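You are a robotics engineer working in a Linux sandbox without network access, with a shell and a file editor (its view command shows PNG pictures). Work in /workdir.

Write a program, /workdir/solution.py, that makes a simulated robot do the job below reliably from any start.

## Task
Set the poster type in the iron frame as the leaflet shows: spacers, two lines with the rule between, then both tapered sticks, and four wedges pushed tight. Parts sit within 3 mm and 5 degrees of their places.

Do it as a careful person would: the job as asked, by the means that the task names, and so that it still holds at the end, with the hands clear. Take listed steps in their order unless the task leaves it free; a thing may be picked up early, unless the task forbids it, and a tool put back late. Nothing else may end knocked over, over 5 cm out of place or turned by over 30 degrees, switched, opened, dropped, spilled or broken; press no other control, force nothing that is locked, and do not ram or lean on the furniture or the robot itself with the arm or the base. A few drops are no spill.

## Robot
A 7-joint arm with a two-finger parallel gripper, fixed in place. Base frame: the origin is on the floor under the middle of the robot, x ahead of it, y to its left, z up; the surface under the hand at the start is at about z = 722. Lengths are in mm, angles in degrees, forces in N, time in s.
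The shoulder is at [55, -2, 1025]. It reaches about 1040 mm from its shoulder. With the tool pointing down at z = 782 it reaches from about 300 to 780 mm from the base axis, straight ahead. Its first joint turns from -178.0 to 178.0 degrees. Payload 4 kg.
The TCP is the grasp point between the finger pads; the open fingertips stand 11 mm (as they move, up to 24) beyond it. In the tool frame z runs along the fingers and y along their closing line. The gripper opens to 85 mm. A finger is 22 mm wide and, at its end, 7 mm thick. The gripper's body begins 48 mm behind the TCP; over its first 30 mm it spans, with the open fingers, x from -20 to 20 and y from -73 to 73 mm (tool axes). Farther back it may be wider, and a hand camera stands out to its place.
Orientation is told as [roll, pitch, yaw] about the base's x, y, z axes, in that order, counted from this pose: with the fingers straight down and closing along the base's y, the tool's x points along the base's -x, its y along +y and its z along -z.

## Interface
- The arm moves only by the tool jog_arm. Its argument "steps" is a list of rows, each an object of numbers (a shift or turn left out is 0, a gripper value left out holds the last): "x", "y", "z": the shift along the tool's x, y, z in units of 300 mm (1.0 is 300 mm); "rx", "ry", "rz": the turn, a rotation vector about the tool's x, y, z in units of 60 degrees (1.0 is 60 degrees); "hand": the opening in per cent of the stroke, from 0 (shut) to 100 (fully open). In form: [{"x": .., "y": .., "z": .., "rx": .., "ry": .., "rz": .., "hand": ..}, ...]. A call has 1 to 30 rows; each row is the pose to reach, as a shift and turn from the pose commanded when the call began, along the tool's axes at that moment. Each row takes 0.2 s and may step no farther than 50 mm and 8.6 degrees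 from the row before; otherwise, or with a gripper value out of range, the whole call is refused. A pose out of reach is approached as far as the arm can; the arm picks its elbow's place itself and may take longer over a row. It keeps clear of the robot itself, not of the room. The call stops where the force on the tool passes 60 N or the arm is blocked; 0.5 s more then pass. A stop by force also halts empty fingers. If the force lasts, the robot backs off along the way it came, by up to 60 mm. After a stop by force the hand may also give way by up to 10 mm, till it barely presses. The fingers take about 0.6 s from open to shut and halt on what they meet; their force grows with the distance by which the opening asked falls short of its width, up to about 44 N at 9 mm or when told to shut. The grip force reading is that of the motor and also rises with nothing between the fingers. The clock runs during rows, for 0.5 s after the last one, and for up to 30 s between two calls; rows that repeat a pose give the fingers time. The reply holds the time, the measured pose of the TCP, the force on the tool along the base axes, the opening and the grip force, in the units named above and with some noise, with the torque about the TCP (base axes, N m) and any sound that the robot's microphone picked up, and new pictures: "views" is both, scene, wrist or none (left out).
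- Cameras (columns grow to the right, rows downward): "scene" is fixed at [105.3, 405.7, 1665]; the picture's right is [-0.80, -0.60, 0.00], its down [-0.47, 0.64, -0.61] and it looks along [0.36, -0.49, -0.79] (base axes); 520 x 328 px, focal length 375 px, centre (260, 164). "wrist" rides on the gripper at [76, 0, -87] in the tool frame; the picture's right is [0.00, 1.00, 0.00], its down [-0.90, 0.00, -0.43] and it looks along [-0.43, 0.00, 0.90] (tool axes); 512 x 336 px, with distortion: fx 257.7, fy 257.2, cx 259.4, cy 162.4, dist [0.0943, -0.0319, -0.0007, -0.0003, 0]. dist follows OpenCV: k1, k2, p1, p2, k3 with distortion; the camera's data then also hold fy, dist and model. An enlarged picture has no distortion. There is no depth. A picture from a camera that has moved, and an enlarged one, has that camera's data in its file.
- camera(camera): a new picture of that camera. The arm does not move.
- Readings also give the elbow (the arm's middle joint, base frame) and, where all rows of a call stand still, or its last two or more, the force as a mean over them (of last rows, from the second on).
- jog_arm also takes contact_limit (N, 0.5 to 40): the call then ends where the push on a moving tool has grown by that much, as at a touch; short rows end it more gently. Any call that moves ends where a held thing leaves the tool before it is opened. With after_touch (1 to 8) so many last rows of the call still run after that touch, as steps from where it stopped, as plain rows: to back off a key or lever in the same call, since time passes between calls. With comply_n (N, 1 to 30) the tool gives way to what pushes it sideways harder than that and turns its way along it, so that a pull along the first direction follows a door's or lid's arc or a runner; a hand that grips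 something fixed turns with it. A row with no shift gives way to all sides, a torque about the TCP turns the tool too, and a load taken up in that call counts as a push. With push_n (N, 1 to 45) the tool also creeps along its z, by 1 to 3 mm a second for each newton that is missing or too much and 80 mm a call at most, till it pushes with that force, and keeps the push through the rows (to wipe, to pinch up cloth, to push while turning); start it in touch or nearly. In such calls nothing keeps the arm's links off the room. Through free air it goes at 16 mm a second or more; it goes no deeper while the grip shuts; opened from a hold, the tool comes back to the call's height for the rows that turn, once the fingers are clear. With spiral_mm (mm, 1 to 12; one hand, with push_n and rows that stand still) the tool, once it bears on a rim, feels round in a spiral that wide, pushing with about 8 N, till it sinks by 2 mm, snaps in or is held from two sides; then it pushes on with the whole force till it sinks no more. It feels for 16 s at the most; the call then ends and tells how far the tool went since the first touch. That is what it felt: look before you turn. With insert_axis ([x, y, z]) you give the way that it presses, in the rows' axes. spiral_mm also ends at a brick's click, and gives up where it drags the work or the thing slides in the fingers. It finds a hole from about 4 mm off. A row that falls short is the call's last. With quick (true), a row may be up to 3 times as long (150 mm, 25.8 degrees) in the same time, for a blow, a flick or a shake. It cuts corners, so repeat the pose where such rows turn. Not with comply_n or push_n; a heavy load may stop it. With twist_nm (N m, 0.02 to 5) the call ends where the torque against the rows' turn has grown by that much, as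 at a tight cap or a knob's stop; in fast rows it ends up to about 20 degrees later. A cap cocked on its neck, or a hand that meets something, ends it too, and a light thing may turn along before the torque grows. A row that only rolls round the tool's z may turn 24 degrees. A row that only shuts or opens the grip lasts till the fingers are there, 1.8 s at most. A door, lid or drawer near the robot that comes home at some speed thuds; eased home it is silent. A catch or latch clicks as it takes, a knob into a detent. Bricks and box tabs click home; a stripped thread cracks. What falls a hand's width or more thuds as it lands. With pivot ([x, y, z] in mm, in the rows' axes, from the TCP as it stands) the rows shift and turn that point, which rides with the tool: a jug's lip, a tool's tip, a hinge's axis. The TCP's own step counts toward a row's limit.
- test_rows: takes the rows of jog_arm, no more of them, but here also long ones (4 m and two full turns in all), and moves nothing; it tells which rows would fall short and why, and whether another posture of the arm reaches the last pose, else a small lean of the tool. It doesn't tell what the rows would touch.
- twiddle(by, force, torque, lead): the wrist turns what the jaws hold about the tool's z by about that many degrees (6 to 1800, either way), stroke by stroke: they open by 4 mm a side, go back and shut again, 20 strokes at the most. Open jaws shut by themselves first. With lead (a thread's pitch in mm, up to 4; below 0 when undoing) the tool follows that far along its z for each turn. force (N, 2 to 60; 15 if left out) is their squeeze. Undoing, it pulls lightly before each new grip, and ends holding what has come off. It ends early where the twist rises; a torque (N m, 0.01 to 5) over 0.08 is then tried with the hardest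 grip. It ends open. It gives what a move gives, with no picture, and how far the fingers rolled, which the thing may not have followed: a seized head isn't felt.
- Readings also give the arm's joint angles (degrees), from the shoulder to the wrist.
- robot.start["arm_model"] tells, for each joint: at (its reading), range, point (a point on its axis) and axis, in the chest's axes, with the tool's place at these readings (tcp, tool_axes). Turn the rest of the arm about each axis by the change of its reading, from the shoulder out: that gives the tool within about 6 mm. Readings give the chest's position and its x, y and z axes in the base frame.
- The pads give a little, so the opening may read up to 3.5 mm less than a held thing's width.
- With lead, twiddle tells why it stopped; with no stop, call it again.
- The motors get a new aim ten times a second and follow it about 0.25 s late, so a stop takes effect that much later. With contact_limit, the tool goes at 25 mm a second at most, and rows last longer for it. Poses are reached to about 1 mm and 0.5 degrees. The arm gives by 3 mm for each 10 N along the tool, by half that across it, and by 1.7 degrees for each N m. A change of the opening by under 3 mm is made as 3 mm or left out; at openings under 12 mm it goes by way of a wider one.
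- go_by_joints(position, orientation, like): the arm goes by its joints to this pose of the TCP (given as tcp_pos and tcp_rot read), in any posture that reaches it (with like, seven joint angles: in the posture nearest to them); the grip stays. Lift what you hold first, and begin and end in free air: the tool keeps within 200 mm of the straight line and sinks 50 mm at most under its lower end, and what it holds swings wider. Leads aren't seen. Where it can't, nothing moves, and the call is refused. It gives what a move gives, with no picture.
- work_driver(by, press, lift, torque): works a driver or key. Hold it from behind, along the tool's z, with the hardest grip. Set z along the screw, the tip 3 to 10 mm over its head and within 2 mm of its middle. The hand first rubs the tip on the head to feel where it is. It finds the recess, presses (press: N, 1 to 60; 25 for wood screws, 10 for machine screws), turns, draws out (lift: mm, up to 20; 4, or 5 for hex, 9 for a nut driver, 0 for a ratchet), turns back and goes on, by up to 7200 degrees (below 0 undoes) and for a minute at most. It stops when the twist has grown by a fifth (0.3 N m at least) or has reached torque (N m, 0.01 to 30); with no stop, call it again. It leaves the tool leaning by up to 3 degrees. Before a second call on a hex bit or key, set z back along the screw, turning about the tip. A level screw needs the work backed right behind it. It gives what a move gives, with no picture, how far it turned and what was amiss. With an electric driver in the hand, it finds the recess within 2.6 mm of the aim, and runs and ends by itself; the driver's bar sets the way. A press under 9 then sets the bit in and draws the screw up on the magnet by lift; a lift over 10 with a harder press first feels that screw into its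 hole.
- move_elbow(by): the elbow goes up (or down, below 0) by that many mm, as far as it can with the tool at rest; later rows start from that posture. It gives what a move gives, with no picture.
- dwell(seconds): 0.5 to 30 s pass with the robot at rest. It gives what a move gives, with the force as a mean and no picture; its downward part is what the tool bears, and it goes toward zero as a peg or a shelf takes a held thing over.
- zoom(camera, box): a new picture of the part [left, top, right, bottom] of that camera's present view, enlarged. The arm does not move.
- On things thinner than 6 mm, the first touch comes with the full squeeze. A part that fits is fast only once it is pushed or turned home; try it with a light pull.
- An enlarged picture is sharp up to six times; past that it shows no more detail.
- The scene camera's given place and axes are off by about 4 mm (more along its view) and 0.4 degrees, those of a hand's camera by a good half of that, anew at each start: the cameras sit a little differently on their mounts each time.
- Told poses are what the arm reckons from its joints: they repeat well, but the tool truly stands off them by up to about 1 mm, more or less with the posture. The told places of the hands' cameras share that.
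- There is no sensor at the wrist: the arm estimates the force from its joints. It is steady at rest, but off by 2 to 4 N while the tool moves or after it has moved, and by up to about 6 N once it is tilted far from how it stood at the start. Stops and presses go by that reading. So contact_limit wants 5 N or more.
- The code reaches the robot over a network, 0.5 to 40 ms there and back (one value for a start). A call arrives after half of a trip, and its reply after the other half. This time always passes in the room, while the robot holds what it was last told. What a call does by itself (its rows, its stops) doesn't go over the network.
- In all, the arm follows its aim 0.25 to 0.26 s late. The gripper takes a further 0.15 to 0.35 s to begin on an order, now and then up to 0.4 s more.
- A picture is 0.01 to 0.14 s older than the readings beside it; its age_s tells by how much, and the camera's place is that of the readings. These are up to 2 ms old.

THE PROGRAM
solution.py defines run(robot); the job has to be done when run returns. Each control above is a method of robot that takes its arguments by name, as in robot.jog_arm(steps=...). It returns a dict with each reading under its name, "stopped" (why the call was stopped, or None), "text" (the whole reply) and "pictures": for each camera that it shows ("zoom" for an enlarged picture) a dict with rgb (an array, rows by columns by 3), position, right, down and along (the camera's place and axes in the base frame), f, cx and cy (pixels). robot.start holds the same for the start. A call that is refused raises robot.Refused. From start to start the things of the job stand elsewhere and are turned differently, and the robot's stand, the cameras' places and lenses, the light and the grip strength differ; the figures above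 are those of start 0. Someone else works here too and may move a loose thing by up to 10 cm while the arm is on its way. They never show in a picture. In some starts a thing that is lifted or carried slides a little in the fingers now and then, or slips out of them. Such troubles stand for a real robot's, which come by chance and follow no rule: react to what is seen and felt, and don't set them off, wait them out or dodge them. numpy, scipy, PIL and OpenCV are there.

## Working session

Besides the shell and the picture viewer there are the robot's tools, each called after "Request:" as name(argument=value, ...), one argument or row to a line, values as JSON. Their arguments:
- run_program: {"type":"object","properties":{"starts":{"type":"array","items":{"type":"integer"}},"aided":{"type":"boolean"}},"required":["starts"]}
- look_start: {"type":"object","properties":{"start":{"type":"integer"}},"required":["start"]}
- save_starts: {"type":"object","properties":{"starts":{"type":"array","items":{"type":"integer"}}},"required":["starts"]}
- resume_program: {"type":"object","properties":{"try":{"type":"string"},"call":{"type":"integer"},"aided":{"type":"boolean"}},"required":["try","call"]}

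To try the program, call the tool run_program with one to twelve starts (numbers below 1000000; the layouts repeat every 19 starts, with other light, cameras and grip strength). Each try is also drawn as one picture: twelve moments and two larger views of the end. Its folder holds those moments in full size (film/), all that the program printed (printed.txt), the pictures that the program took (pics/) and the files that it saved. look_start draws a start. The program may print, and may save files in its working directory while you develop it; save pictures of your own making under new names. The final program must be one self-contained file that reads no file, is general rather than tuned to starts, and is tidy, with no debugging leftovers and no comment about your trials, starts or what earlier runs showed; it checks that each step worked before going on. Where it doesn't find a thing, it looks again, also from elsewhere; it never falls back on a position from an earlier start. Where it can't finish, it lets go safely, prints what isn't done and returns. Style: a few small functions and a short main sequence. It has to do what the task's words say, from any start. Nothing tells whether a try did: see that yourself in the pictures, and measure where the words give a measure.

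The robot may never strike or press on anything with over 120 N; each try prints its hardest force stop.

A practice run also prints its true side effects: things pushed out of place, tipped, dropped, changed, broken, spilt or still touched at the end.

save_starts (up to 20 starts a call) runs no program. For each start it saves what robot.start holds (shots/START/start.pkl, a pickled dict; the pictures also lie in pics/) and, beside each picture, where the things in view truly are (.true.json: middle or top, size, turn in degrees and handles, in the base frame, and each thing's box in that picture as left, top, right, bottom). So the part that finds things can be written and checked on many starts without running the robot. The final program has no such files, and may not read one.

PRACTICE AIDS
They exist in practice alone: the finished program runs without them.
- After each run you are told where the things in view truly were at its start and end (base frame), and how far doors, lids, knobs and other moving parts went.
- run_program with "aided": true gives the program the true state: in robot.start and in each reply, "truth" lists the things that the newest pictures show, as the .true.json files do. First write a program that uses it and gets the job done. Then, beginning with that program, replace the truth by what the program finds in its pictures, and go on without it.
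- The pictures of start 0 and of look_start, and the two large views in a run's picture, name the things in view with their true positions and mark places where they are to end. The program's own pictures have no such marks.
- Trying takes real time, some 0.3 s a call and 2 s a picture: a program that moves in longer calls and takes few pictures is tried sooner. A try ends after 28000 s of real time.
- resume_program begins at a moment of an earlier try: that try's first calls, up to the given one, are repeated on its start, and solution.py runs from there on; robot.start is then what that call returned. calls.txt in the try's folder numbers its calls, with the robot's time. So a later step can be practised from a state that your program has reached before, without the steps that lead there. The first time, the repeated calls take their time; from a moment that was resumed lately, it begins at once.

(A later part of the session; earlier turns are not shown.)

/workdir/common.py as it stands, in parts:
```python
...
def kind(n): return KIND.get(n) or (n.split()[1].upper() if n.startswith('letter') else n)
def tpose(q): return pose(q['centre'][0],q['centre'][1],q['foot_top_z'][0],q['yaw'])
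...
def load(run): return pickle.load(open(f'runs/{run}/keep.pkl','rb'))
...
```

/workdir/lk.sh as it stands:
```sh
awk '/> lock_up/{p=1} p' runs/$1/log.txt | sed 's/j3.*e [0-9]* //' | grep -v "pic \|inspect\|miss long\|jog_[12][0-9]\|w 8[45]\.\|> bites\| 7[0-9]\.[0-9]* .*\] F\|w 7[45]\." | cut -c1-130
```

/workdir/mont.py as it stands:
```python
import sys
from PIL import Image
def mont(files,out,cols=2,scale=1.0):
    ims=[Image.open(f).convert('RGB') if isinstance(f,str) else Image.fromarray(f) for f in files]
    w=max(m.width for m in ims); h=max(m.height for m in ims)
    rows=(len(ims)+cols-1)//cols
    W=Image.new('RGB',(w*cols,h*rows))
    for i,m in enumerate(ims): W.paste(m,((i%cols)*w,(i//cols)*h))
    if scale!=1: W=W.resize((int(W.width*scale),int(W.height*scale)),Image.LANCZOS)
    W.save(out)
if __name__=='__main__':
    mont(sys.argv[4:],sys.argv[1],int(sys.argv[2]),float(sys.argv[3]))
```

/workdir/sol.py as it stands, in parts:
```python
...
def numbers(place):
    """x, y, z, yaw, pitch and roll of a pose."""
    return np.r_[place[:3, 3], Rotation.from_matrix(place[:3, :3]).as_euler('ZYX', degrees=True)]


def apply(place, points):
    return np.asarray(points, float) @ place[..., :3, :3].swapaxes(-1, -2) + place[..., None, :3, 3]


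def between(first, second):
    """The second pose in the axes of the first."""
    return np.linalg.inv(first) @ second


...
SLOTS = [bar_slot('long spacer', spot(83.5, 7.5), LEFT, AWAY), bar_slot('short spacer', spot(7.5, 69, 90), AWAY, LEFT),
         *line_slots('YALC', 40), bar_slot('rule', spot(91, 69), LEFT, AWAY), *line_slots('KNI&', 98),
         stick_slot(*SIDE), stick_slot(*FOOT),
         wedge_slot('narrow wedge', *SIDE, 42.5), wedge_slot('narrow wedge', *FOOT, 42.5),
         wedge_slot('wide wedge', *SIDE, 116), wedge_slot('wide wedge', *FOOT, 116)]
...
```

```bash
cd /workdir && cat > t_drop.py <<'EOF'
from common import *
import re
for run in sys.argv[1:]:
    d=load(run); F=d['frame']; log=open(f'runs/{run}/log.txt').read().split('\n')
    for li,l in enumerate(log):
        if l.startswith('! set_part'):
            idx=int([x for x in log[:li] if x.startswith('> set_part')][-1].split()[-1]); k=SLOTS[idx].kind
            last=[x for x in log[:li] if re.search(r'#\d+ t=',x)][-1]; n=int(re.search(r'#(\d+)',last).group(1))
            def seen(ps):
                out=[]
                for p in ps:
                    for q in p['truth'] or []:
                        if kind(q['name'])==k:
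                            t=np.r_[numbers(between(F,tpose(q)))[:4],q['foot_top_z'][1]-q['foot_top_z'][0]].round(0)
                            if not any(np.abs(t-o).max()<2 for o in out): out.append(t)
                return out
            before=seen([p for p in d['pics'] if p['n']<n and 'approach' in p['stack']][-1:]); after=seen([p for p in d['pics'] if p['n']>n][:15])
            print(run,k,l[18:40],'hand',re.search(r'\[.*?\]',last).group(0)[:24],'before',*before,'after',*after)
EOF
python t_drop.py 017_start{100,101,102,103,104,106,110,111}; python - <<'EOF'
import pickle
d=pickle.load(open('/workdir/runs/017_start103/keep.pkl','rb'))
print([q for q in d['pics'][-1]['truth'] if 'rule' in q['name']])
EOF
for s in 100 101 102 103 104 106 107 110 111; do echo $s $(grep "< bites" runs/017_start$s/log.txt | sed 's/ *< bites//' | tr -d '\n'); done
```

```text
017_start100 Y 'the grip missed') hand [  21.8 -186.5    4.4 -1 before [  22. -187.  -24. -176.   23.] after [  92. -158.  -24. -178.   23.]
017_start101 Y 'the arm met something hand [-346.4 -143.    71.3    before [-347. -142.  -24. -164.   23.] after [-348. -142.  -24. -164.   23.]
017_start101 Y 'the arm met something hand [-347.  -141.2   72.8    before [-348. -142.  -24. -164.   23.] after [-344. -156.  -24. -112.   23.]
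017_start101 wide wedge 'the arm met something hand [  82.6 -217.9   72.3 -1 before [  83. -218.  -24.  -77.   19.] [ 257. -138.  -24.   68.   19.] after [  78. -216.  -24.  -62.   19.] [ 257. -138.  -24.   68.   19.]
017_start102 A 'the arm met something hand [-152.1  -42.4   70.6  - before [-343. -148.  -24.  -84.   23.] after [-211.  -63.  -24.   -2.   23.]
017_start102 & 'the arm met something hand [-259.6  163.6   71.8    before [-259.  163.  -24. -136.   23.] after [-265.  155.  -24. -151.   23.]
017_start102 stick 'the grip missed') hand [ 253.4   -2.4   13.5 -1 before [262.  -3. -24.   2.  19.] [ 72.  -1.   0. -94.  19.] after [312.  58. -24.   2.  19.] [ 72.  -1.   0. -94.  19.]
017_start103 rule 'the arm met something hand [ 261.9   40.3   72.6 -1 before [262.  40. -24.   4.  23.] after [262.  42. -24.   5.  23.]
017_start104 L 'the grip missed') hand [-324.8 -189.8    4.4  - before [-325. -190.  -24.  133.   23.] after [-330. -123.  -24.  134.   23.]
017_start104 stick 'the arm met something hand [ 304.3    3.9   71.6 -1 before [312.   5. -24.  10.  19.] [ 72.  -0.   0. -94.  19.] after [309.  10. -24.  13.  19.] [ 72.  -0.   0. -94.  19.]
017_start106 long spacer 'the arm met something hand [ 83.7  74.1  73.  178.  before [306. 112. -24.  -1.  19.] after [157.  49. -24.  47.  65.]
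017_start106 short spacer 'the fingers found no  hand [-97.4 -55.1  30.3 -90.2 before [-226. -131.  -24.  -10.   19.] after [-97.  13.  -0. -90.  19.]
017_start110 Y 'the arm met something hand [-396.4  -61.4   71.6    before [-495.  -88.  -24.  -11.   23.] after [-468.  -93.  -24.  -29.   23.]
017_start111 Y 'the arm met something hand [-310.3 -129.7   72.4  - before [-310. -130.  -25.  150.   23.] after [-300. -123.  -25.  138.   23.]
[{'name': 'brass rule', 'centre': [399.0, 416.0, 758.0], 'size': [152.0, 8.0, 23.0], 'yaw': 135.0, 'tilt': 0, 'foot_top_z': [746.0, 769.0]}]
100 [-2.1 -0.2 0.1] [-2.2 0.2 -5.8] [ 1.4 0.7 -0.6] [ 0.6 1.8 -5.6] [1. 0.5 1.3] [ 0.2 1.5 -0.4] [0.9 1.1 1.5] [1.3 2.1 1.4]
101 [-2.2 -3.4 0.8] [-1.7 0.1 -0.4] [-0.1 1.3 0.6] [ 0.2 1.4 -1.1] [0.7 2. 0.7] [ 0.7 1.3 -1. ] [0.7 1.2 1.2] [0.3 1.3 1.5] [0.4 0.9 1. ] [0.7 1.4 1.5] [1.5 2.2 1. ] [0.8 1.3 1.3]
102 [-1.8 -0.1 -1.2] [-2.1 -1.7 0.2] [ 1.2 1. -0.9] [ 0.3 1.2 -0.6] [0.9 0.7 1.5] [ 0.1 1.3 -0.3] [1.6 0.8 1. ] [ 0.4 1.6 -0.3] [1.3 0.6 1. ] [0.4 1.4 1.7]
103 [-1.9 -3.1 -4.2] [-2. -0.1 -0.2] [ 0.4 1. -4.6] [ 0.1 1.2 -0.8] [ 1.3 0.9 -4.6] [ 0.7 1.1 -1. ] [1.1 0.5 0.4] [ 0.5 1.2 -0.9] [1.1 0.4 0.9] [0.3 1. 1.1] [1.4 1.2 1.2] [0.6 1.7 1.2]
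104 [-2. -1. -1.3] [-1.9 0.1 0.2] [ 1.6 0.6 -2.1] [ 1.2 0.7 -1.1] [1.4 0.6 1. ] [ 1.1 1. -1.2] [0.8 0.6 1.4] [0.5 0.9 1.4] [1.6 1.2 0.9] [0.5 1.9 1.4]
106 [-2.1 -0.4 -0.1] [-2.1 -0.4 -1.9] [ 0.5 1. -0.3] [-0.2 1.6 -2.1] [0.4 1.2 0.1] [ 0.3 2. -2. ] [ 1. 1.4 -0.1] [0.2 1.7 1.7] [0.6 1.4 1.7] [0.4 1.6 1.7]
107 [-2.3 -0.1 0.2] [-2.1 -0.3 0.1] [ 0.9 1.5 -0.1] [-0. 2. -0.6] [0.9 1. 1.6] [ 0.4 2.2 -0.7] [1. 0.7 1.4] [0.2 1.9 2.1] [1.1 0.7 1.1] [0.3 1.9 2. ]
110 [-1.7 -0.9 0.1] [-2.2 0.6 -0.3] [ 0.6 1. -0. ] [ 0.9 1. -0.5] [ 1.1 1.3 -0. ] [ 0.9 1. -0.4] [0.9 1.1 1.3] [ 0.9 1.2 -0.4] [0.6 1.2 1.6] [0.8 1. 1.3]
111 [-2.2 -1. 0.3] [-1.3 -2.4 0.1] [ 0.3 1.6 -0.3] [ 0.4 1.2 -0.8] [0.7 1.8 0.1] [ 0.5 1.8 -0.5] [0.5 1.6 1.6] [0.2 1.7 2. ]
```

```bash
cd /workdir && sed -n '/#62 t=/,/#175 t=/p' runs/017_start106/log.txt | sed 's/j3.*e [0-9]* //' | grep -v "jog_[0-9]* *\[[^]]* 2[45][0-9]\.[0-9]\| pic " | cut -c1-170 | head -110; python - <<'EOF'
from common import *
d=load('017_start106')
idx=[i for i,p in enumerate(d['pics']) if 62<p['n']<135]
print([(i,d['pics'][i]['n'],d['pics'][i]['stack'][-1]) for i in idx])
sel=[idx[0],idx[5]]+idx[15:19]
mont([d['pics'][i]['data']['rgb'] for i in sel],'v/a.png',3,0.85)
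EOF
```

```text
    #62 t=116 jog_11  [ 83.7  74.1  73.  178.   -0.1  -0.3] F [0.6, -1.5, -0.7] w 0.0 28.2 stopped in row 7: the held thing left the tool; the commanded pose is now the m
  ! put_in Mishap('the arm met something on its way')
! set_part Mishap('the arm met something on its way')
> recover  long spacer
  #63 t=117 jog_3  [ 83.3  74.3  71.7 178.   -0.2  -0.3] F [2.54, -1.72, -0.3] w 0.0 27.7 
  > inspect 
    #64 t=120 jog_15  [  0.5  14.6 170.2 -90.3   0.1   0.1] F [1.71, -1.93, -1.04] w 85.3 0.1 
  < inspect []
    miss
  > survey 
    #68 t=126 jog_6  [-329.7   20.3  250.     0.1    0.1    0.1] F [1.15, -1.89, -0.01] w 85.3 0.1 
    loose stick[290.   -1.7   1. ] stick[249.8 -58.6 178.1] wide wedge[ 193.  -120.    57.2] wide wedge[ 189.3 -207.3   74.7] narrow wedge[ 280.  -128.3   91.3] narrow we
> set_part  0
  > take  long spacer
    > approach  long spacer
      #95 t=186 jog_19  [ 175.2   67.9   72.3 -135.9   -0.2    0.1] F [0.92, -2.41, 0.0] w 85.3 0.0 
    < approach Grip([ 178.5   68.3    4.3 -132.8    0.     0. ] held=[  30.     0.   -28.3 -180.     0.     0. ] w=15.0 o=29 False)
    #97 t=188 jog_4  [ 178.3   68.2   28.4 -132.8    0.2    0. ] F [1.58, -0.81, 0.51] w 29.2 0.1 
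    #98 t=191 jog_11 6 [ 177.9   68.5    3.9 -132.8    0.2    0. ] F [0.99, -1.63, 0.61] w 29.2 0.1 
    #99 t=193 jog_3  [ 177.9   68.5    4.  -132.8    0.2    0. ] F [1.17, -1.86, 0.67] w 14.7 34.9 
    #100 t=194 jog_6  [ 178.5   68.7   72.5 -132.9    0.2    0. ] F [0.57, -2.44, -1.7] w 14.7 34.8 
  > put_aside  long spacer
    #101 t=200 jog_9  [  79.8 -190.1   72.8 -179.9   -0.2    0.1] F [1.53, -2.31, 0.44] w 14.7 34.4 
    #102 t=201 jog_3  [  79.8 -189.3   33.5 -179.9   -0.1    0.1] F [1.77, -2.77, -0.9] w 14.7 34.8 
    #103 t=204 jog_13 6 [  79.8 -190.6    4.   179.7    0.    -0.2] F [1.99, -2.33, 0.63] w 14.7 34.7 
    #104 t=206 jog_3  [  79.9 -190.7    4.   179.7    0.    -0.2] F [1.99, -2.3, 0.75] w 27.3 0.1 
    #105 t=207 jog_6  [  79.6 -190.1   71.9  179.7    0.    -0.2] F [1.05, -1.81, -0.05] w 27.3 0.1 
  > take  long spacer
    > approach  long spacer
      #106 t=209 jog_3  [  50.3 -190.    71.7 -179.8    0.4    0.1] F [0.95, -2.17, -0.49] w 85.3 0.1 
    < approach Grip([  47.6 -190.     6.3  180.     0.     0. ] held=[  -0.     0.   -30.3 -180.     0.     0. ] w=15.0 o=29 True)
    #108 t=211 jog_4  [  47.  -190.3   30.7  179.6   -0.3    0.1] F [1.54, -2.75, -0.39] w 28.8 0.1 
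    #109 t=212 jog_2  [  47.3 -190.    30.5 -179.9    0.    -0.3] F [1.1, -2.0, 0.2] w 28.8 0.1 
    #110 t=214 jog_11 6 [  48.4 -190.2    5.5 -179.9    0.     0.4] F [1.16, -1.33, 1.32] w 28.8 0.0 
    #111 t=216 jog_3  [  48.5 -190.2    5.6 -179.9    0.1    0.4] F [1.21, -1.42, 1.7] w 14.7 35.1 
    #112 t=218 jog_6  [  48.2 -190.4   71.9 -179.9    0.1    0.4] F [1.59, -1.55, -1.22] w 14.7 34.8 
  > put_in  long spacer
    #113 t=220 jog_9  [-14.1  59.2  73.2 179.9  -0.2  -0.2] F [0.93, -1.31, 0.56] w 14.7 35.1 
    > check_hold  long spacer
    < check_hold [0.61,0.61,[  0.7  -0.4  -0.9 359.8   0.1   0. ]]
    #115 t=221 jog_3  [-14.6  58.2  57.8 179.9   0.2   0.1] F [1.23, -3.04, 1.27] w 14.7 34.4 
    #116 t=224 jog_11 6 [-14.4  58.   31.9 179.9  -0.2  -0.2] F [1.81, -1.17, 0.17] w 14.7 34.8 
    #117 t=226 jog_7 6 [-20.   58.2  32.4 179.8   0.1  -0.3] F [0.9, -2.1, -0.7] w 14.7 35.1 stopped in row 5: TOUCH
    #118 t=227 jog_4 6 [-20.1  58.8  29.9 179.8   0.1  -0.3] F [0.72, -1.56, 2.93] w 14.7 34.9 
    #119 t=228 jog_3  [-20.   58.9  28.6 179.8  -0.2   0.1] F [1.6, -1.97, 1.77] w 19.9 0.1 
    #120 t=230 jog_5  [-20.1  58.5  72.1 179.8  -0.1   0.1] F [1.67, -1.26, -0.63] w 19.9 0.0 
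  < put_in [-20.9  58.9   0.   -0.2   0.    0. ]
  > seat  0
    > push  0 [0. 1. 0.]
      #121 t=233 jog_15  [-21.4  37.6  71.4 -89.7   0.2  -0.1] F [1.69, -1.46, -0.31] w 0.0 28.7 
      #122 t=234 jog_3  [-20.9  38.5  50.3 -90.3  -0.    0.3] F [2.14, -2.97, -0.76] w 0.0 28.4 
      #123 t=235 jog_2  [-21.2  37.6  50.1 -89.8  -0.1  -0.4] F [0.2, -2.3, -1.2] w 0.0 27.5 
      #124 t=238 jog_11 6 [-20.3  38.   25.7 -90.2   0.1  -0.1] F [1.69, -2.1, 0.06] w 0.0 27.5 
      #125 t=239 jog_2  [-21.1  38.5  26.2 -89.9  -0.1   0.2] F [0.2, -1.9, -0.3] w 0.0 27.9 
      #126 t=241 jog_13 6 [-20.9  56.8  26.6 -89.8  -0.4   0.2] F [-0.3, -1.7, -0.3] w 0.0 24.7 stopped in row 9: TOUCH
      #127 t=242 jog_2  [-21.   54.4  25.9 -89.9  -0.1   0.5] F [1.0, -2.8, 0.0] w 0.0 28.0 
      #128 t=244 jog_5  [-21.3  54.5  71.9 -89.8  -0.1   0.5] F [1.35, -1.81, -0.39] w 0.0 27.7 
      felt [-0.6  0.4]
    > inspect 
      #129 t=245 jog_5  [  0.3  14.7 170.5 -89.9  -0.1  -0.1] F [0.32, -0.42, -0.33] w 85.3 0.1 
    < inspect [81.4]
      miss long[ 0.4 -0.4 -0. ]
> set_part  1
  > take  short spacer
    > approach  short spacer
      #131 t=249 jog_14  [-227.  -129.    71.3   -9.9    0.2    0.4] F [2.33, -2.5, -0.67] w 85.3 0.1 
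    < approach Grip([-226.5 -130.8    6.3   -9.7    0.     0. ] held=[ -0.    0.  -30.3 180.    0.    0. ] w=15.0 o=29 True)
    #133 t=251 jog_4  [-226.5 -131.    30.9   -9.9   -0.1   -0.5] F [0.79, -2.76, -1.2] w 28.8 0.1 
    #134 t=252 jog_2  [-226.2 -130.7   29.6   -9.4    0.1    0.2] F [1.7, -2.3, -1.2] w 28.8 0.0 
    #135 t=254 jog_10 6 [-226.5 -130.4    6.6   -9.9    0.     0.2] F [-0.37, -0.87, 0.2] w 28.8 0.1 
    #136 t=256 jog_3  [-226.4 -130.5    6.7   -9.9    0.     0.2] F [-0.35, -0.69, 0.31] w 14.7 35.1 
    #137 t=258 jog_6  [-226.2 -130.5   72.    -9.9    0.     0.2] F [-0.07, -3.42, -0.79] w 14.7 34.7 
  > put_in  short spacer
    #138 t=261 jog_14  [-80.1   8.1  71.7 -89.8   0.    0.2] F [0.17, -2.62, 0.66] w 14.7 34.5 
    > check_hold  short spacer
    < check_hold [0.51,0.54,[  -0.2   -0.6   -3.7 -359.7    5.3    0. ]]
    #140 t=262 jog_3  [-81.6   7.9  58.7 -90.2  -0.4  -0.2] F [0.59, -1.07, -0.82] w 14.7 34.5 
    #141 t=263 jog_2  [-80.6   7.8  58.7 -90.3   0.    0.2] F [0.4, -0.4, 0.3] w 14.7 34.8 
    #142 t=266 jog_11 6 [-80.3   8.1  33.2 -89.8   0.3  -0.2] F [1.9, -1.58, 0.45] w 14.7 34.4 
    #143 t=267 jog_7 6 [-79.9  13.9  32.7 -89.8   0.1  -0.3] F [-1.5, -2.4, -0.2] w 14.7 34.4 stopped in row 5: TOUCH
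    #144 t=268 jog_3 6 [-79.8  13.8  30.7 -89.8   0.1  -0.2] F [-0.01, -1.49, 0.48] w 14.7 35.1 
    #145 t=270 jog_3  [-79.8  13.8  30.7 -89.8   0.1  -0.2] F [0.37, -1.37, 0.58] w 19.9 0.0 
    #146 t=272 jog_5  [-80.4  14.3  71.9 -89.7   0.2  -0.2] F [1.36, -2.94, -2.31] w 19.9 0.1 
  < put_in [-79.9  14.    0.   90.2   0.    0. ]
  > seat  1
    > push  1 [-1.  0.  0.]
      #147 t=275 jog_15  [-59.   13.2  72.3 179.9  -0.1  -0.2] F [1.48, -2.31, 0.24] w 0.0 28.1 
      #148 t=276 jog_3  [ -58.7   14.3   49.5 -180.     0.3    0.1] F [1.89, -2.13, 0.29] w 0.0 28.1 
      #149 t=277 jog_2  [ -58.7   14.5   50.9 -180.    -0.1   -0.3] F [2.3, -2.1, -1.4] w 0.0 27.7 
      #150 t=280 jog_11 6 [-59.2  12.9  25.2 179.9   0.    0.3] F [1.13, -1.75, 1.04] w 0.0 28.1 
      #151 t=281 jog_2  [-58.4  14.   26.5 179.9   0.    0.3] F [1.0, -1.4, 1.1] w 0.0 27.8 
      #152 t=283 jog_14 6 [-78.7  14.5  26.1 179.9   0.    0.3] F [2.4, -2.8, 0.2] w 0.0 25.2 stopped in row 10: TOUCH
      #153 t=284 jog_2  [-76.   14.7  26.2 179.9   0.    0.3] F [1.5, -1.1, -0.4] w 0.0 27.8 
      #154 t=286 jog_5  [-76.3  14.1  72.1 179.9   0.    0.3] F [0.28, -2.36, -0.38] w 0.0 28.1 
      felt [-0.3  0. ]
    > inspect 
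      #155 t=289 jog_15  [ -0.2  14.7 170.  -89.8   0.2  -0. ] F [0.8, -1.94, 0.35] w 85.3 0.1 
    < inspect [80.4 64.3]
      miss long[ 0.5 -0.4 -0. ] shor[ 0.3 -1.5 -0. ]
    > push  1 [0. 1. 0.]
      #157 t=292 jog_6  [-97.2 -54.9  71.6 -90.3   0.1  -0.3] F [0.96, -2.26, -1.28] w 0.0 27.9 
      #158 t=293 jog_3  [-96.7 -55.3  50.3 -89.8  -0.2   0.1] F [1.05, -0.72, 1.12] w 0.0 28.1 
      #159 t=294 jog_2  [-97.6 -54.4  49.7 -89.8  -0.2   0.1] F [1.5, -0.9, -0.1] w 0.0 27.8 
      #160 t=296 jog_10 6 [-97.4 -55.1  30.3 -90.2   0.3  -0.1] F [2.0, -1.8, 1.5] w 0.0 27.4 stopped in row 9: TOUCH
    ! push Mishap('the fingers found no room')
  ! seat Mishap('the fingers found no room')
! set_part Mishap('the fingers found no room')
> recover  short spacer
  #161 t=298 jog_5  [-97.7 -55.1  71.8 -90.2   0.4  -0.1] F [1.76, -2.15, -2.0] w 0.0 28.3 
  > inspect 
[(26, 65, 'inspect'), (27, 67, 'survey'), (28, 69, 'survey'), (29, 71, 'survey'), (30, 73, 'survey'), (31, 75, 'survey'), (32, 77, 'survey'), (33, 79, 'survey'), (34, 82, 'survey'), (35, 84, 'survey'), (36, 86, 'survey'), (37, 88, 'survey'), (38, 90, 'survey'), (39, 92, 'survey'), (40, 94, 'survey'), (41, 96, 'approach'), (42, 107, 'approach'), (43, 114, 'check_hold'), (44, 130, 'inspect'), (45, 132, 'approach')]
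```

View /workdir/v/a.png

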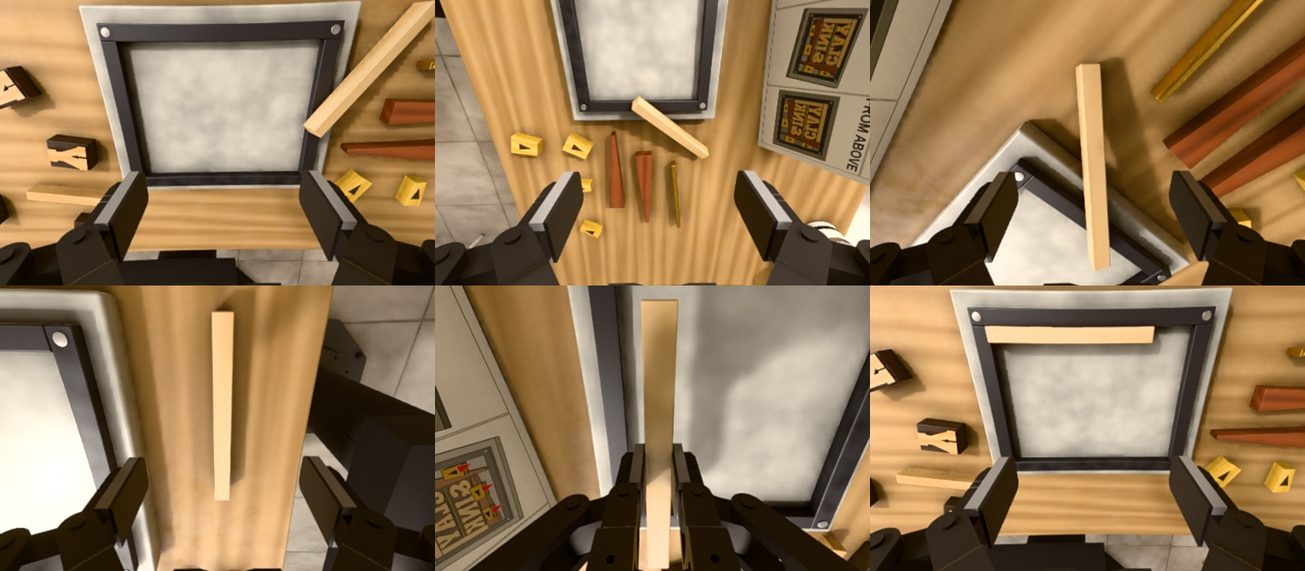

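```bash
cd /workdir && cat > t_slide.py <<'EOF'
from common import *
import re
for run in sys.argv[1:]:
    d=load(run); log=open(f'runs/{run}/log.txt').read()
    res=re.findall(r'> check_hold  (.*)\n.*pic (\d+)\n.*check_hold \[([\d.]+),([\d.]+),\[(.*?)\]\]',log)
    for k,i,a,b,v in res:
        p=d['pics'][int(i)]; est=p['hand']@p['load']
        T=[q for q in p['truth'] if kind(q['name'])==k]
        q=min(T,key=lambda q:np.linalg.norm(np.array(q['centre'])-est[:3,3]))
        h=q['size'][2]
        dv=apply(np.linalg.inv(p['hand']),[q['centre']])[0]-apply(p['load'],[[0,0,h/2]])[0]
        v=np.array(v.split(),float); v[3]=(v[3]+180)%360-180
        if np.abs(dv).max()>1.6 or q['tilt']>1 or float(b)>float(a)+0.06: print(run[4:],k,'truth',dv.round(1),'tilt',q['tilt'],'| fit',a,b,v)
    j=[float(x) for x in re.findall(r'j3 (\S+)',log)]; print(run,'j3',min(j),max(j))
EOF
python t_slide.py 017_start{100,101,102,103,104,106,107,110,111}
```

```text
start100 long spacer truth [ 0.6 -0.3 -2.3] tilt 0 | fit 0.49 0.56 [ 0.6 -0.  -4.5 -0.1 -1.6 -0. ]
start100 narrow wedge truth [-102.7  153.4  -35.1] tilt 0 | fit 0.49 0.53 [ 2.  -0.2 -2.4 -0.4  0.  -1.9]
017_start100 j3 -32.8 32.2
start101 Y truth [-0.1  0.4 -5.2] tilt 1 | fit 0.17 0.77 [-0.4  0.  -5.5  0.4  2.1  0. ]
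start101 L truth [-0.2  0.1 -1.8] tilt 0 | fit 0.70 0.73 [-1.  -0.  -1.8  0.9  2.8  0. ]
start101 & truth [-0.6  0.  -4. ] tilt 1 | fit 0.45 0.81 [-0.2  0.  -4.2  0.1  0.1 -0. ]
start101 stick truth [-3.9  0.1 -0.5] tilt 1 | fit 0.42 0.57 [-3.4 -0.1 -0.2  0.1 -0.1  0. ]
start101 narrow wedge truth [-217.8  235.9  -61. ] tilt 0 | fit 0.61 0.71 [ 0.4 -0.  -4.3  0.3  0.  -4. ]
start101 wide wedge truth [ 0.7 -0.2 -0.4] tilt 0 | fit 0.58 0.64 [ 1.7  0.  -3.  -0.2  0.   2.1]
017_start101 j3 -78.6 29.5
start102 Y truth [-0.6 -0.2 -4. ] tilt 0 | fit 0.25 0.75 [-1.4 -0.  -3.6  0.6  1.7  0. ]
start102 C truth [-0.  -0.6 -4.5] tilt 1 | fit 0.59 0.81 [ 0.1 -0.  -4.1 -0.1  1.1 -0. ]
start102 K truth [-0.1  0.1 -1.8] tilt 0 | fit 0.72 0.73 [ 0.1  0.  -2.5  0.  -0.7  0. ]
start102 narrow wedge truth [-105.1  153.9  -34.9] tilt 0 | fit 0.54 0.59 [ 1.5 -0.2 -3.  -0.2  0.   4.3]
017_start102 j3 -91.0 31.4
start103 L truth [-0.7 -0.6 -4.1] tilt 0 | fit 0.46 0.72 [ 0.3 -0.1 -4.2 -0.1  0.6  0. ]
start103 narrow wedge truth [ 228.1 -234.1  -60.9] tilt 0 | fit 0.56 0.58 [ 0.6 -0.1 -2.4 -0.2  0.   2.9]
017_start103 j3 -40.0 29.7
start104 short spacer truth [ 0.4  0.  -0.1] tilt 0 | fit 0.51 0.59 [ 0.6 -0.8 -4.5  0.1  5.4  0. ]
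start104 N truth [-0.7 -0.7 -3.3] tilt 0 | fit 0.37 0.74 [-0.5 -0.3 -3.6  0.   0.3 -0. ]
start104 I truth [ 0.3  0.1 -2.7] tilt 2 | fit 0.59 0.63 [-0.9 -0.3 -2.4 -0.5 -3.2  0. ]
start104 narrow wedge truth [-103.3  153.8  -34.8] tilt 0 | fit 0.54 0.56 [ 1.1 -0.4 -2.4 -0.3  0.  -2.4]
017_start104 j3 -35.5 36.2
start106 long spacer truth [ 0.1  0.7 -0.2] tilt 179 | fit 0.61 0.61 [ 0.7 -0.4 -0.9 -0.2  0.1  0. ]
start106 A truth [-0.4 -0.5 -2. ] tilt 1 | fit 0.79 0.80 [ 0.3 -0.3 -2.4 -0.3 -0.3  0. ]
start106 & truth [-0.5 -0.2 -9.1] tilt 2 | fit 0.07 0.81 [-0.2 -0.4 -8.  -0.1 -1.3 -0. ]
start106 narrow wedge truth [-103.1  152.8  -37. ] tilt 0 | fit 0.59 0.61 [ 1.5 -0.3 -2.7 -0.6  0.  -1.7]
017_start106 j3 -76.4 30.6
start107 short spacer truth [-0.1 -0.1  1.1] tilt 0 | fit 0.50 0.60 [ 0.6  0.  -4.3  0.2  5.7  0. ]
start107 narrow wedge truth [-104.   153.8  -37.3] tilt 0 | fit 0.60 0.62 [ 1.5  0.2 -3.1 -0.4  0.  -1.7]
017_start107 j3 -36.8 32.0
start110 short spacer truth [ 0.8 -0.  -1. ] tilt 0 | fit 0.51 0.59 [ 0.4 -0.5 -4.8  0.   5.3  0. ]
start110 A truth [-0.  -0.5 -2.3] tilt 0 | fit 0.78 0.79 [-0.  -0.  -2.2 -0.1  0.7  0. ]
start110 & truth [-0.1 -0.1 -3.8] tilt 0 | fit 0.47 0.74 [-0.1  0.  -4.1  0.2 -0.   0. ]
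start110 narrow wedge truth [-103.   153.6  -35.3] tilt 0 | fit 0.57 0.59 [ 0.9 -0.1 -2.6 -0.5  0.  -2.2]
017_start110 j3 -54.7 31.5
start111 short spacer truth [ 1.3 -0.2 -1.5] tilt 1 | fit 0.48 0.55 [ 1.1 -0.1 -5.1 -0.1  6.2  0. ]
start111 C truth [-0.7  0.5 -8.3] tilt 1 | fit 0.16 0.76 [-1.1  0.3 -7.2  0.1 -2.7  0. ]
start111 narrow wedge truth [-101.8  153.   -37. ] tilt 0 | fit 0.32 0.57 [ 0.8  0.2 -5.7 -0.2  0.   0.6]
017_start111 j3 -40.2 44.9
```

```bash
cd /workdir && ls && cat build.sh && cat src/a_head.py src/b_geometry.py src/c_shapes.py src/d_vision.py
```

```text
F.pkl
base.py
body1.py
build.sh
cal.pkl
common.py
ed.py
exp1.py
geo.py
glyph_mean.pkl
glyph_views.pkl
lk.sh
mont.py
pics
resume.py
runs
shots
sol.py
solution.py
src
src_v1
src_v2
start0
t_cal.py
t_cal2.py
t_col.py
t_dbg.py
t_drop.py
t_frame.py
t_g.py
t_glyph.py
t_hold.py
t_hover.py
t_insp.py
t_leaf.py
t_leafview.py
t_match.py
t_ov.py
t_plan.py
t_reach.py
t_rule.py
t_s2.py
t_slide.py
t_snap.py
t_stick.py
t_surv.py
t_truth.py
t_v.py
v
#!/bin/bash
cat src/[a-y]_*.py > sol.py
cat sol.py src/z_debug.py > solution.py
python -c "import solution"
"""Sets the poster type in the iron frame and locks it with the sticks and wedges.

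Lengths are in mm and angles in degrees. A pose is a 4 x 4 matrix in the base frame. A part's pose is that of the
middle of its foot. The hand's pose has z up along the fingers and y along their closing line; its camera sits at -x.
"""
import itertools
from dataclasses import dataclass

import cv2
import numpy as np
from scipy.optimize import least_squares
from scipy.spatial import ConvexHull
from scipy.spatial.transform import Rotation


# ---------------------------------------------------------------- geometry

def pose(x=0, y=0, z=0, yaw=0, pitch=0, roll=0):
    return poses(np.array([[x, y, z, yaw, pitch, roll]], float))[0]


def poses(rows):
    result = np.tile(np.eye(4), (len(rows), 1, 1))
    result[:, :3, :3] = Rotation.from_euler('ZYX', rows[:, 3:], degrees=True).as_matrix()
    result[:, :3, 3] = rows[:, :3]
    return result


def numbers(place):
    """x, y, z, yaw, pitch and roll of a pose."""
    return np.r_[place[:3, 3], Rotation.from_matrix(place[:3, :3]).as_euler('ZYX', degrees=True)]


def apply(place, points):
    return np.asarray(points, float) @ place[..., :3, :3].swapaxes(-1, -2) + place[..., None, :3, 3]


def between(first, second):
    """The second pose in the axes of the first."""
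    return np.linalg.inv(first) @ second


def taper(length, wide, narrow):
    """Outline along x, with the narrow end at +x."""
    return np.array([[-length, -wide], [length, -narrow], [length, narrow], [-length, wide]]) / 2


def box(length, width):
    return taper(length, width, width)


def circle(radius, x=0, y=0):
    angles = np.radians(np.arange(0, 360, 15))
    return np.c_[x + radius * np.cos(angles), y + radius * np.sin(angles)]


def rim(outline, z, gap=2.0, least=1):
    """Points along an outline at height z, each with the normal to the right of its way."""
    rows = []
    for start, way in zip(outline, np.roll(outline, -1, 0) - outline):
        length = np.linalg.norm(way)
        count = max(least, round(length / gap))
        rows += [[*start + way * (i + 1) / (count + 1), z, way[1] / length, -way[0] / length, 0] for i in range(count)]
    return rows


def clearance(points, things):
    """Distance of each point from the nearest of the (shape, pose) pairs; under 0 inside one."""
    gaps = [(apply(np.linalg.inv(place), points) @ shape.faces[:, :3].T + shape.faces[:, 3]).max(-1)
            for shape, place in things]
    return np.min(gaps + [np.full(np.shape(points)[:-1], 1e3)], 0)


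# ---------------------------------------------------------------- the things

class Shape:
    """What a thing looks like from above.

    patches: (outlines, shade) pairs, painted in turn; channel: the mix of log red, green and blue that they refer to;
    faint: contrast in that channel that counts as noise; marks: outlines with the brighter side on their left.
    """

    def __init__(self, outline, height, patches, channel, faint, yaws, marks=(), plain=True):
        self.outline, self.height, self.patches = outline, height, patches
        self.channel, self.faint, self.yaws = channel, faint, yaws
        if outline is not None:
            self.corners = np.array([[x, y, z] for z in (0, height) for x, y in outline])
            self.faces = ConvexHull(self.corners).equations
        edges = [row + [1] for mark in marks for row in rim(mark, height)]
        edges += [row + [0] for z in (height, 0) if plain for row in rim(outline, z, 4.0, 14)]
        self.edges = np.array(edges)


def letter(width, face):
    glyph = [np.array([corner.split(',') for corner in loop.split()], float) for loop in face.split('/')]
    patches = [([box(width + 1, 51)], 0), (glyph, 1)]
    return Shape(box(width, 50), 23, patches, (1.2, 0, -0.3), 0.15, range(0, 360, 10), glyph, False)


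def bar(length, wide, narrow, height, channel, faint):
    outline = taper(length, wide, narrow)
    patches = [([taper(length + 16, wide + 16, narrow + 16)], 0), ([outline], 1)]
    return Shape(outline, height, patches, channel, faint, range(0, 180 if wide == narrow else 360, 3))


def wedge(wide):
    outline, arrow = taper(42, wide, wide - 6), np.array([[-8, -6], [-8, 6], [12, 0]])
    patches = [([taper(54, wide + 12, wide + 6)], 0.6), ([outline], 1), ([arrow], -0.2)]
    return Shape(outline, 19, patches, (-0.5, 1.5, -0.5), 0.05, range(0, 360, 10), [arrow])


SHAPES = {
    'long spacer': bar(167, 15, 15, 19, (1.2, 0, -0.4), 0.06),
    'short spacer': bar(108, 15, 15, 19, (1.2, 0, -0.4), 0.06),
    'rule': bar(152, 8, 8, 21, (-0.3, 1.3, -0.5), 0.05),
    'stick': bar(161, 30, 7, 19, (0.6, -1, 0.3), 0.04),
    'narrow wedge': wedge(21),
    'wide wedge': wedge(32),
    'Y': letter(40, '-9.3,-22.7 9.3,-22.7 9.3,-13 6.8,-13 6.8,-7 16.2,12.8 18.1,12.8 18.1,22.7 -.5,22.7 -.5,12.8 '
                    '1.2,12.8 -1.7,4.9 -4.9,12.8 -2.9,12.8 -2.9,22.7 -18.2,22.7 -18.2,12.8 -16.2,12.8 -7.1,-7 '
                    '-7.1,-13 -9.3,-13'),
    'A': letter(43, '-19.6,-22.7 .2,-22.7 .2,-13 -2.6,-13 -1.8,-8.7 4,-8.7 5,-13 2.3,-13 2.3,-22.7 19.7,-22.7 19.7,-13 '
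                    '17.9,-13 9.1,22.7 -9,22.7 -17.8,-13 -19.6,-13 / -1,-2 1.1,8 3.4,-2'),
    'L': letter(31, '-13.7,-22.7 13.7,-22.7 13.7,-13 11.6,-13 11.6,12.8 13.7,12.8 13.7,22.7 -5.1,22.7 -5.1,12.8 '
                    '-1,12.8 -1,-12.6 -4.6,-12.6 -4.6,-7.5 -13.7,-7.5'),
    'C': letter(38, '-17.3,-18.5 -11.5,-21.7 -3,-22.9 5.5,-21.7 11,-18.5 15.3,-12.5 17.2,-4.5 17.2,4.5 15.3,12.5 11,18.5 '
                    '5.5,21.7 -3,22.9 -11.5,21.7 -17.3,18.5 -17.3,4.3 -5.2,4.3 -4.9,10.5 -2,12.5 1.3,10.5 1.3,-10.5 '
                    '-2,-12.5 -4.9,-10.5 -5.2,-3.8 -17.3,-3.8'),
    'K': letter(36, '-16.2,-22.7 -4.9,-22.7 1,-4.8 2.5,-6.5 2.5,-13 .6,-13 .6,-22.7 16.2,-22.7 16.2,-13 14.2,-13 '
                    '14.2,12.8 16.2,12.8 16.2,22.7 .8,22.7 .8,12.8 2.6,12.8 2.6,6 -3.4,12.8 -.9,12.8 -.9,22.7 '
                    '-16.2,22.7 -16.2,12.8 -14.1,12.8 -7.4,5 -14.3,-13 -16.2,-13'),
    'N': letter(46, '-19,-22.7 -5.6,-22.7 7.8,3 7.8,-13 5.4,-13 5.4,-22.7 21.3,-22.7 21.3,-13 18.8,-13 18.8,12.8 '
                    '21.3,12.8 21.3,22.7 3.9,22.7 -7.9,0 -7.9,12.8 -5.6,12.8 -5.6,22.7 -21.3,22.7 -21.3,12.8 -19,12.8'),
    'I': letter(21, '-8.7,-22.7 8.7,-22.7 8.7,-13 6.5,-13 6.5,13 8.7,13 8.7,22.7 -8.7,22.7 -8.7,13 -6.5,13 -6.5,-13 '
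                    '-8.7,-13'),
    '&': letter(49, '-16.2,-21.8 -11.5,-19.2 -4,-22.2 7,-22.8 15.5,-20.7 20.7,-16.6 22.9,-9.5 20.7,-3.2 15,1 19.6,6 '
                    '20.8,12 17.7,18.6 11.5,21.7 3,23 -5.5,22.3 -14.1,18.9 -14.1,7.6 -2.5,7.6 -1,11.5 3,12.3 5.2,9.8 '
                    '3,6.7 -7.6,-1 -7.6,2.5 -21.6,2.5 -21.6,-6.8 -17.7,-8 -22.9,-12.8 / -2,-11.5 4.5,-6.3 7.2,-9 5,-12.3'),
}
STICK_END = Shape(None, 19, None, None, None, None, (), False)
STICK_END.edges = np.array([[-80.5, y, 19, -1, 0, 0, 1] for y in range(-11, 12, 2)], float)
RIVETS = np.array([[x, y, 13.5] for x in (-113, 113) for y in (-91, 91)])
RIVET = Shape(None, 0, None, None, None, None, [circle(4.5)], False)
FRAME = Shape(box(275, 228), 12, [([box(260, 215)], 1), ([box(242, 198)], 0), ([box(206, 162)], 1),
                                  ([circle(4.5, x, y) for x, y, _ in RIVETS], 1)], (0, 0.3, 0.7), 0.1, range(0, 180, 3))
LEAFLET = Shape(box(420, 200) + [0, 100], 270, [([box(480, 28)], 0), ([box(420, 14) + [0, 7]], 1)],
                (-1, 0, 1), 0.05, range(-25, 26), (), False)
LEAFLET.faces = ConvexHull([[x, y, z] for x in (-210, 210) for y, z in ((0, 0), (90, 280), (200, 0))]).equations
LEAFLET.height = 0
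STONE = Shape(box(275, 228), 24, None, None, None, None)
WALLS = [Shape(outline, 12, None, None, None, None)
         for side in (-1, 1) for outline in (box(242, 16) + [0, 91 * side], box(16, 198) + [113 * side, 0])]
STRIPS = ('long spacer', 'short spacer', 'rule')

# ---------------------------------------------------------------- seeing

def told_place(data):
    return np.r_[np.column_stack([data[key] for key in ('right', 'down', 'along', 'position')]), [[0, 0, 0, 1]]]


class Picture:
    """A picture of the scene camera, or of the one that sits at `mount` on the hand."""

    def __init__(self, data, hand=None, mount=None):
        self.hand = hand
        self.place = told_place(data) if hand is None else hand @ mount
        self.lens = np.zeros(5) if data.get('dist') is None else data['dist']
        self.focal = np.array([data['f'], data.get('fy') or data['f']])
        self.centre = np.array([data['cx'], data['cy']]) - 0.5
        self.image = cv2.GaussianBlur(data['rgb'].astype(np.float32), (0, 0), 0.6)

    def slopes(self, points):
        local = (points - self.place[:3, 3]) @ self.place[:3, :3]
        return np.clip(local[..., :2] / np.maximum(local[..., 2:], 1), -1.2, 1.2)

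    def pixels(self, points):
        x, y = np.moveaxis(self.slopes(points), -1, 0)
        k1, k2, p1, p2, k3 = self.lens
        r2 = x * x + y * y
        gain = 1 + r2 * (k1 + r2 * (k2 + r2 * k3))
        bent = [x * gain + 2 * p1 * x * y + p2 * (r2 + 2 * x * x), y * gain + 2 * p2 * x * y + p1 * (r2 + 2 * y * y)]
        return (np.stack(bent, -1) * self.focal + self.centre).astype(np.float32)

    def colours(self, points):
        return cv2.remap(self.image, self.pixels(points), None, cv2.INTER_CUBIC, borderMode=cv2.BORDER_REPLICATE)

    def worth(self, points):
        """How well the points show: best from straight above, not at all past the border or behind open fingers."""
        pixels = self.pixels(points)
        inside = np.minimum(pixels, self.image.shape[1::-1] - pixels).min(-1) / 25
        if self.hand is not None:
            x, y = np.moveaxis(self.slopes(points), -1, 0)
            inside = np.minimum(inside, np.maximum(0.3 - abs(x), 0.12 + 0.8 * np.maximum(abs(x) - 0.47, 0) - y) * 12)
        sight = self.place[:3, 3] - points
        return np.clip(inside, 0, 1) * (sight[..., 2] / np.linalg.norm(sight, axis=-1)) ** 8


def top_view(pictures, centre, size, grain):
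    """The pictures laid onto the level plane of a pose: the cells' places, their log colours and which were seen."""
    x, y = np.meshgrid(*[np.arange(-side / 2, side / 2 + grain, grain) for side in size])
    points = apply(centre, np.dstack([x, y, 0 * x]))
    weights = [picture.worth(points)[..., None] + 1e-9 for picture in pictures]
    colours = sum(w * picture.colours(points) for w, picture in zip(weights, pictures)) / sum(weights)
    return points, np.log(np.maximum(colours, 0) + 20).astype(np.float32), sum(weights)[..., 0] > 1e-5


def stencil(shape, yaw, grain):
    """The shape's shades, turned by yaw, and the share of each cell that it covers."""
    half = int(np.linalg.norm(shape.patches[0][0][0], axis=1).max() / grain) + 1
    layers = np.zeros((8 * half + 4, 8 * half + 4, 2), np.float32)
    for outlines, shade in shape.patches:
        corners = [(outline @ pose(yaw=yaw)[:2, :2].T / grain + half) * 4 + 1.5 for outline in outlines]
        cv2.fillPoly(layers, [np.int32(c * 16) for c in corners], (shade, 1), shift=4)
    shades, cover = cv2.split(cv2.resize(layers, (2 * half + 1,) * 2, interpolation=cv2.INTER_AREA))
    return shades / np.maximum(cover, 1e-6), cover / cover.sum()


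def match(pictures, shape, centre, size, grain=2.0, yaws=None, count=1, taken=()):
    """The best (score, pose) pairs of a shape that stands on the plane of `centre`, by normalised correlation."""
    half = len(stencil(shape, 0, grain)[0]) // 2
    points, colours, seen = top_view(pictures, centre @ pose(z=shape.height), np.add(size, 2 * half * grain), grain)
    seen[:half] = seen[-half:] = seen[:, :half] = seen[:, -half:] = False
    image = colours @ np.float32(shape.channel)
    image -= image.mean()
    best, best_yaw = np.zeros(image.shape), np.zeros(image.shape)
    for yaw in shape.yaws if yaws is None else yaws:
        shades, cover = stencil(shape, yaw, grain)
        shades -= (shades * cover).sum()
        shades /= np.sqrt((shades ** 2 * cover).sum())
        variance = cv2.filter2D(image ** 2, -1, cover) - cv2.filter2D(image, -1, cover) ** 2
        score = seen * cv2.filter2D(image, -1, shades * cover) / np.sqrt(abs(variance) + shape.faint ** 2)
        best_yaw[score > best] = yaw
        best = np.maximum(best, score)
    best[clearance(points - [0, 0, shape.height], taken) < 6] = 0
    found = []
    for _ in range(count):
        cell = np.unravel_index(best.argmax(), best.shape)
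        found.append((best[cell], pose(*points[cell][:2], centre[2, 3], numbers(centre)[3] + best_yaw[cell])))
        best[np.linalg.norm(points - points[cell], axis=-1) < 25] = 0
    return found


def edge_scores(picture, shape, places, reach):
    """Mean contrast across the shape's edges, for each of the poses."""
    points, normals, signed = shape.edges[:, :3], shape.edges[:, 3:6], shape.edges[:, 6]
    eye = apply(np.linalg.inv(places[0]), [picture.place[:3, 3]])
    shown = (points[:, 2] > 0) | (((eye - points) * normals).sum(1) > 12)
    points, normals, signed = points[shown], normals[shown], signed[shown]
    step = (picture.colours(apply(places, points - reach * normals))
            - picture.colours(apply(places, points + reach * normals)))
    contrast = np.where(signed, step[..., 0], np.sqrt((step ** 2).mean(-1)))
    return (contrast / (abs(contrast) + 30)).mean(-1)


def fit(picture, shape, guess, spread):
    """Score and pose where the edges fit best; spread is the doubt in x, y, z, yaw, pitch and roll."""
    random = np.random.default_rng(0)
    pixel = np.linalg.norm(picture.place[:3, 3] - guess[:3, 3]) / picture.focal[0]
    spread = np.r_[spread, np.zeros(6 - len(spread))]
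    trials = random.uniform(-1, 1, (900, 6)) * spread
    for scale in 0.7 ** np.arange(9):
        scores = edge_scores(picture, shape, guess @ poses(trials), max(pixel, 1.5 * scale))
        leaders = trials[np.argsort(-scores)[:20]]
        mixes = leaders[random.integers(20, size=(3, 300))]
        trials = np.r_[leaders, mixes[0] + 0.5 * (mixes[1] - mixes[2]) + random.normal(0, 0.1 * scale, (300, 6)) * spread]
    return scores.max(), guess @ pose(*leaders[0])


def calibrate(sightings, mount, frame):
    """The hand camera's true mount and the frame's pose, from (picture, rivet, point where it seemed to be)."""
    def errors(values):
        rivets, misses = apply(frame @ pose(*values[6:8], 0, values[8]), RIVETS), []
        for picture, rivet, point in sightings:
            local = apply(np.linalg.inv(picture.hand @ mount @ pose(*values[:6])), [rivets[rivet]])[0]
            misses += list(local[:2] - picture.slopes(point) * local[2])
        return np.r_[misses, 0.05 * values[:6]]

    result = least_squares(errors, np.zeros(9), loss='soft_l1', f_scale=0.4)
    return mount @ pose(*result.x[:6]), frame @ pose(*result.x[6:8], 0, result.x[8]), np.sqrt(np.mean(result.fun ** 2))
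```

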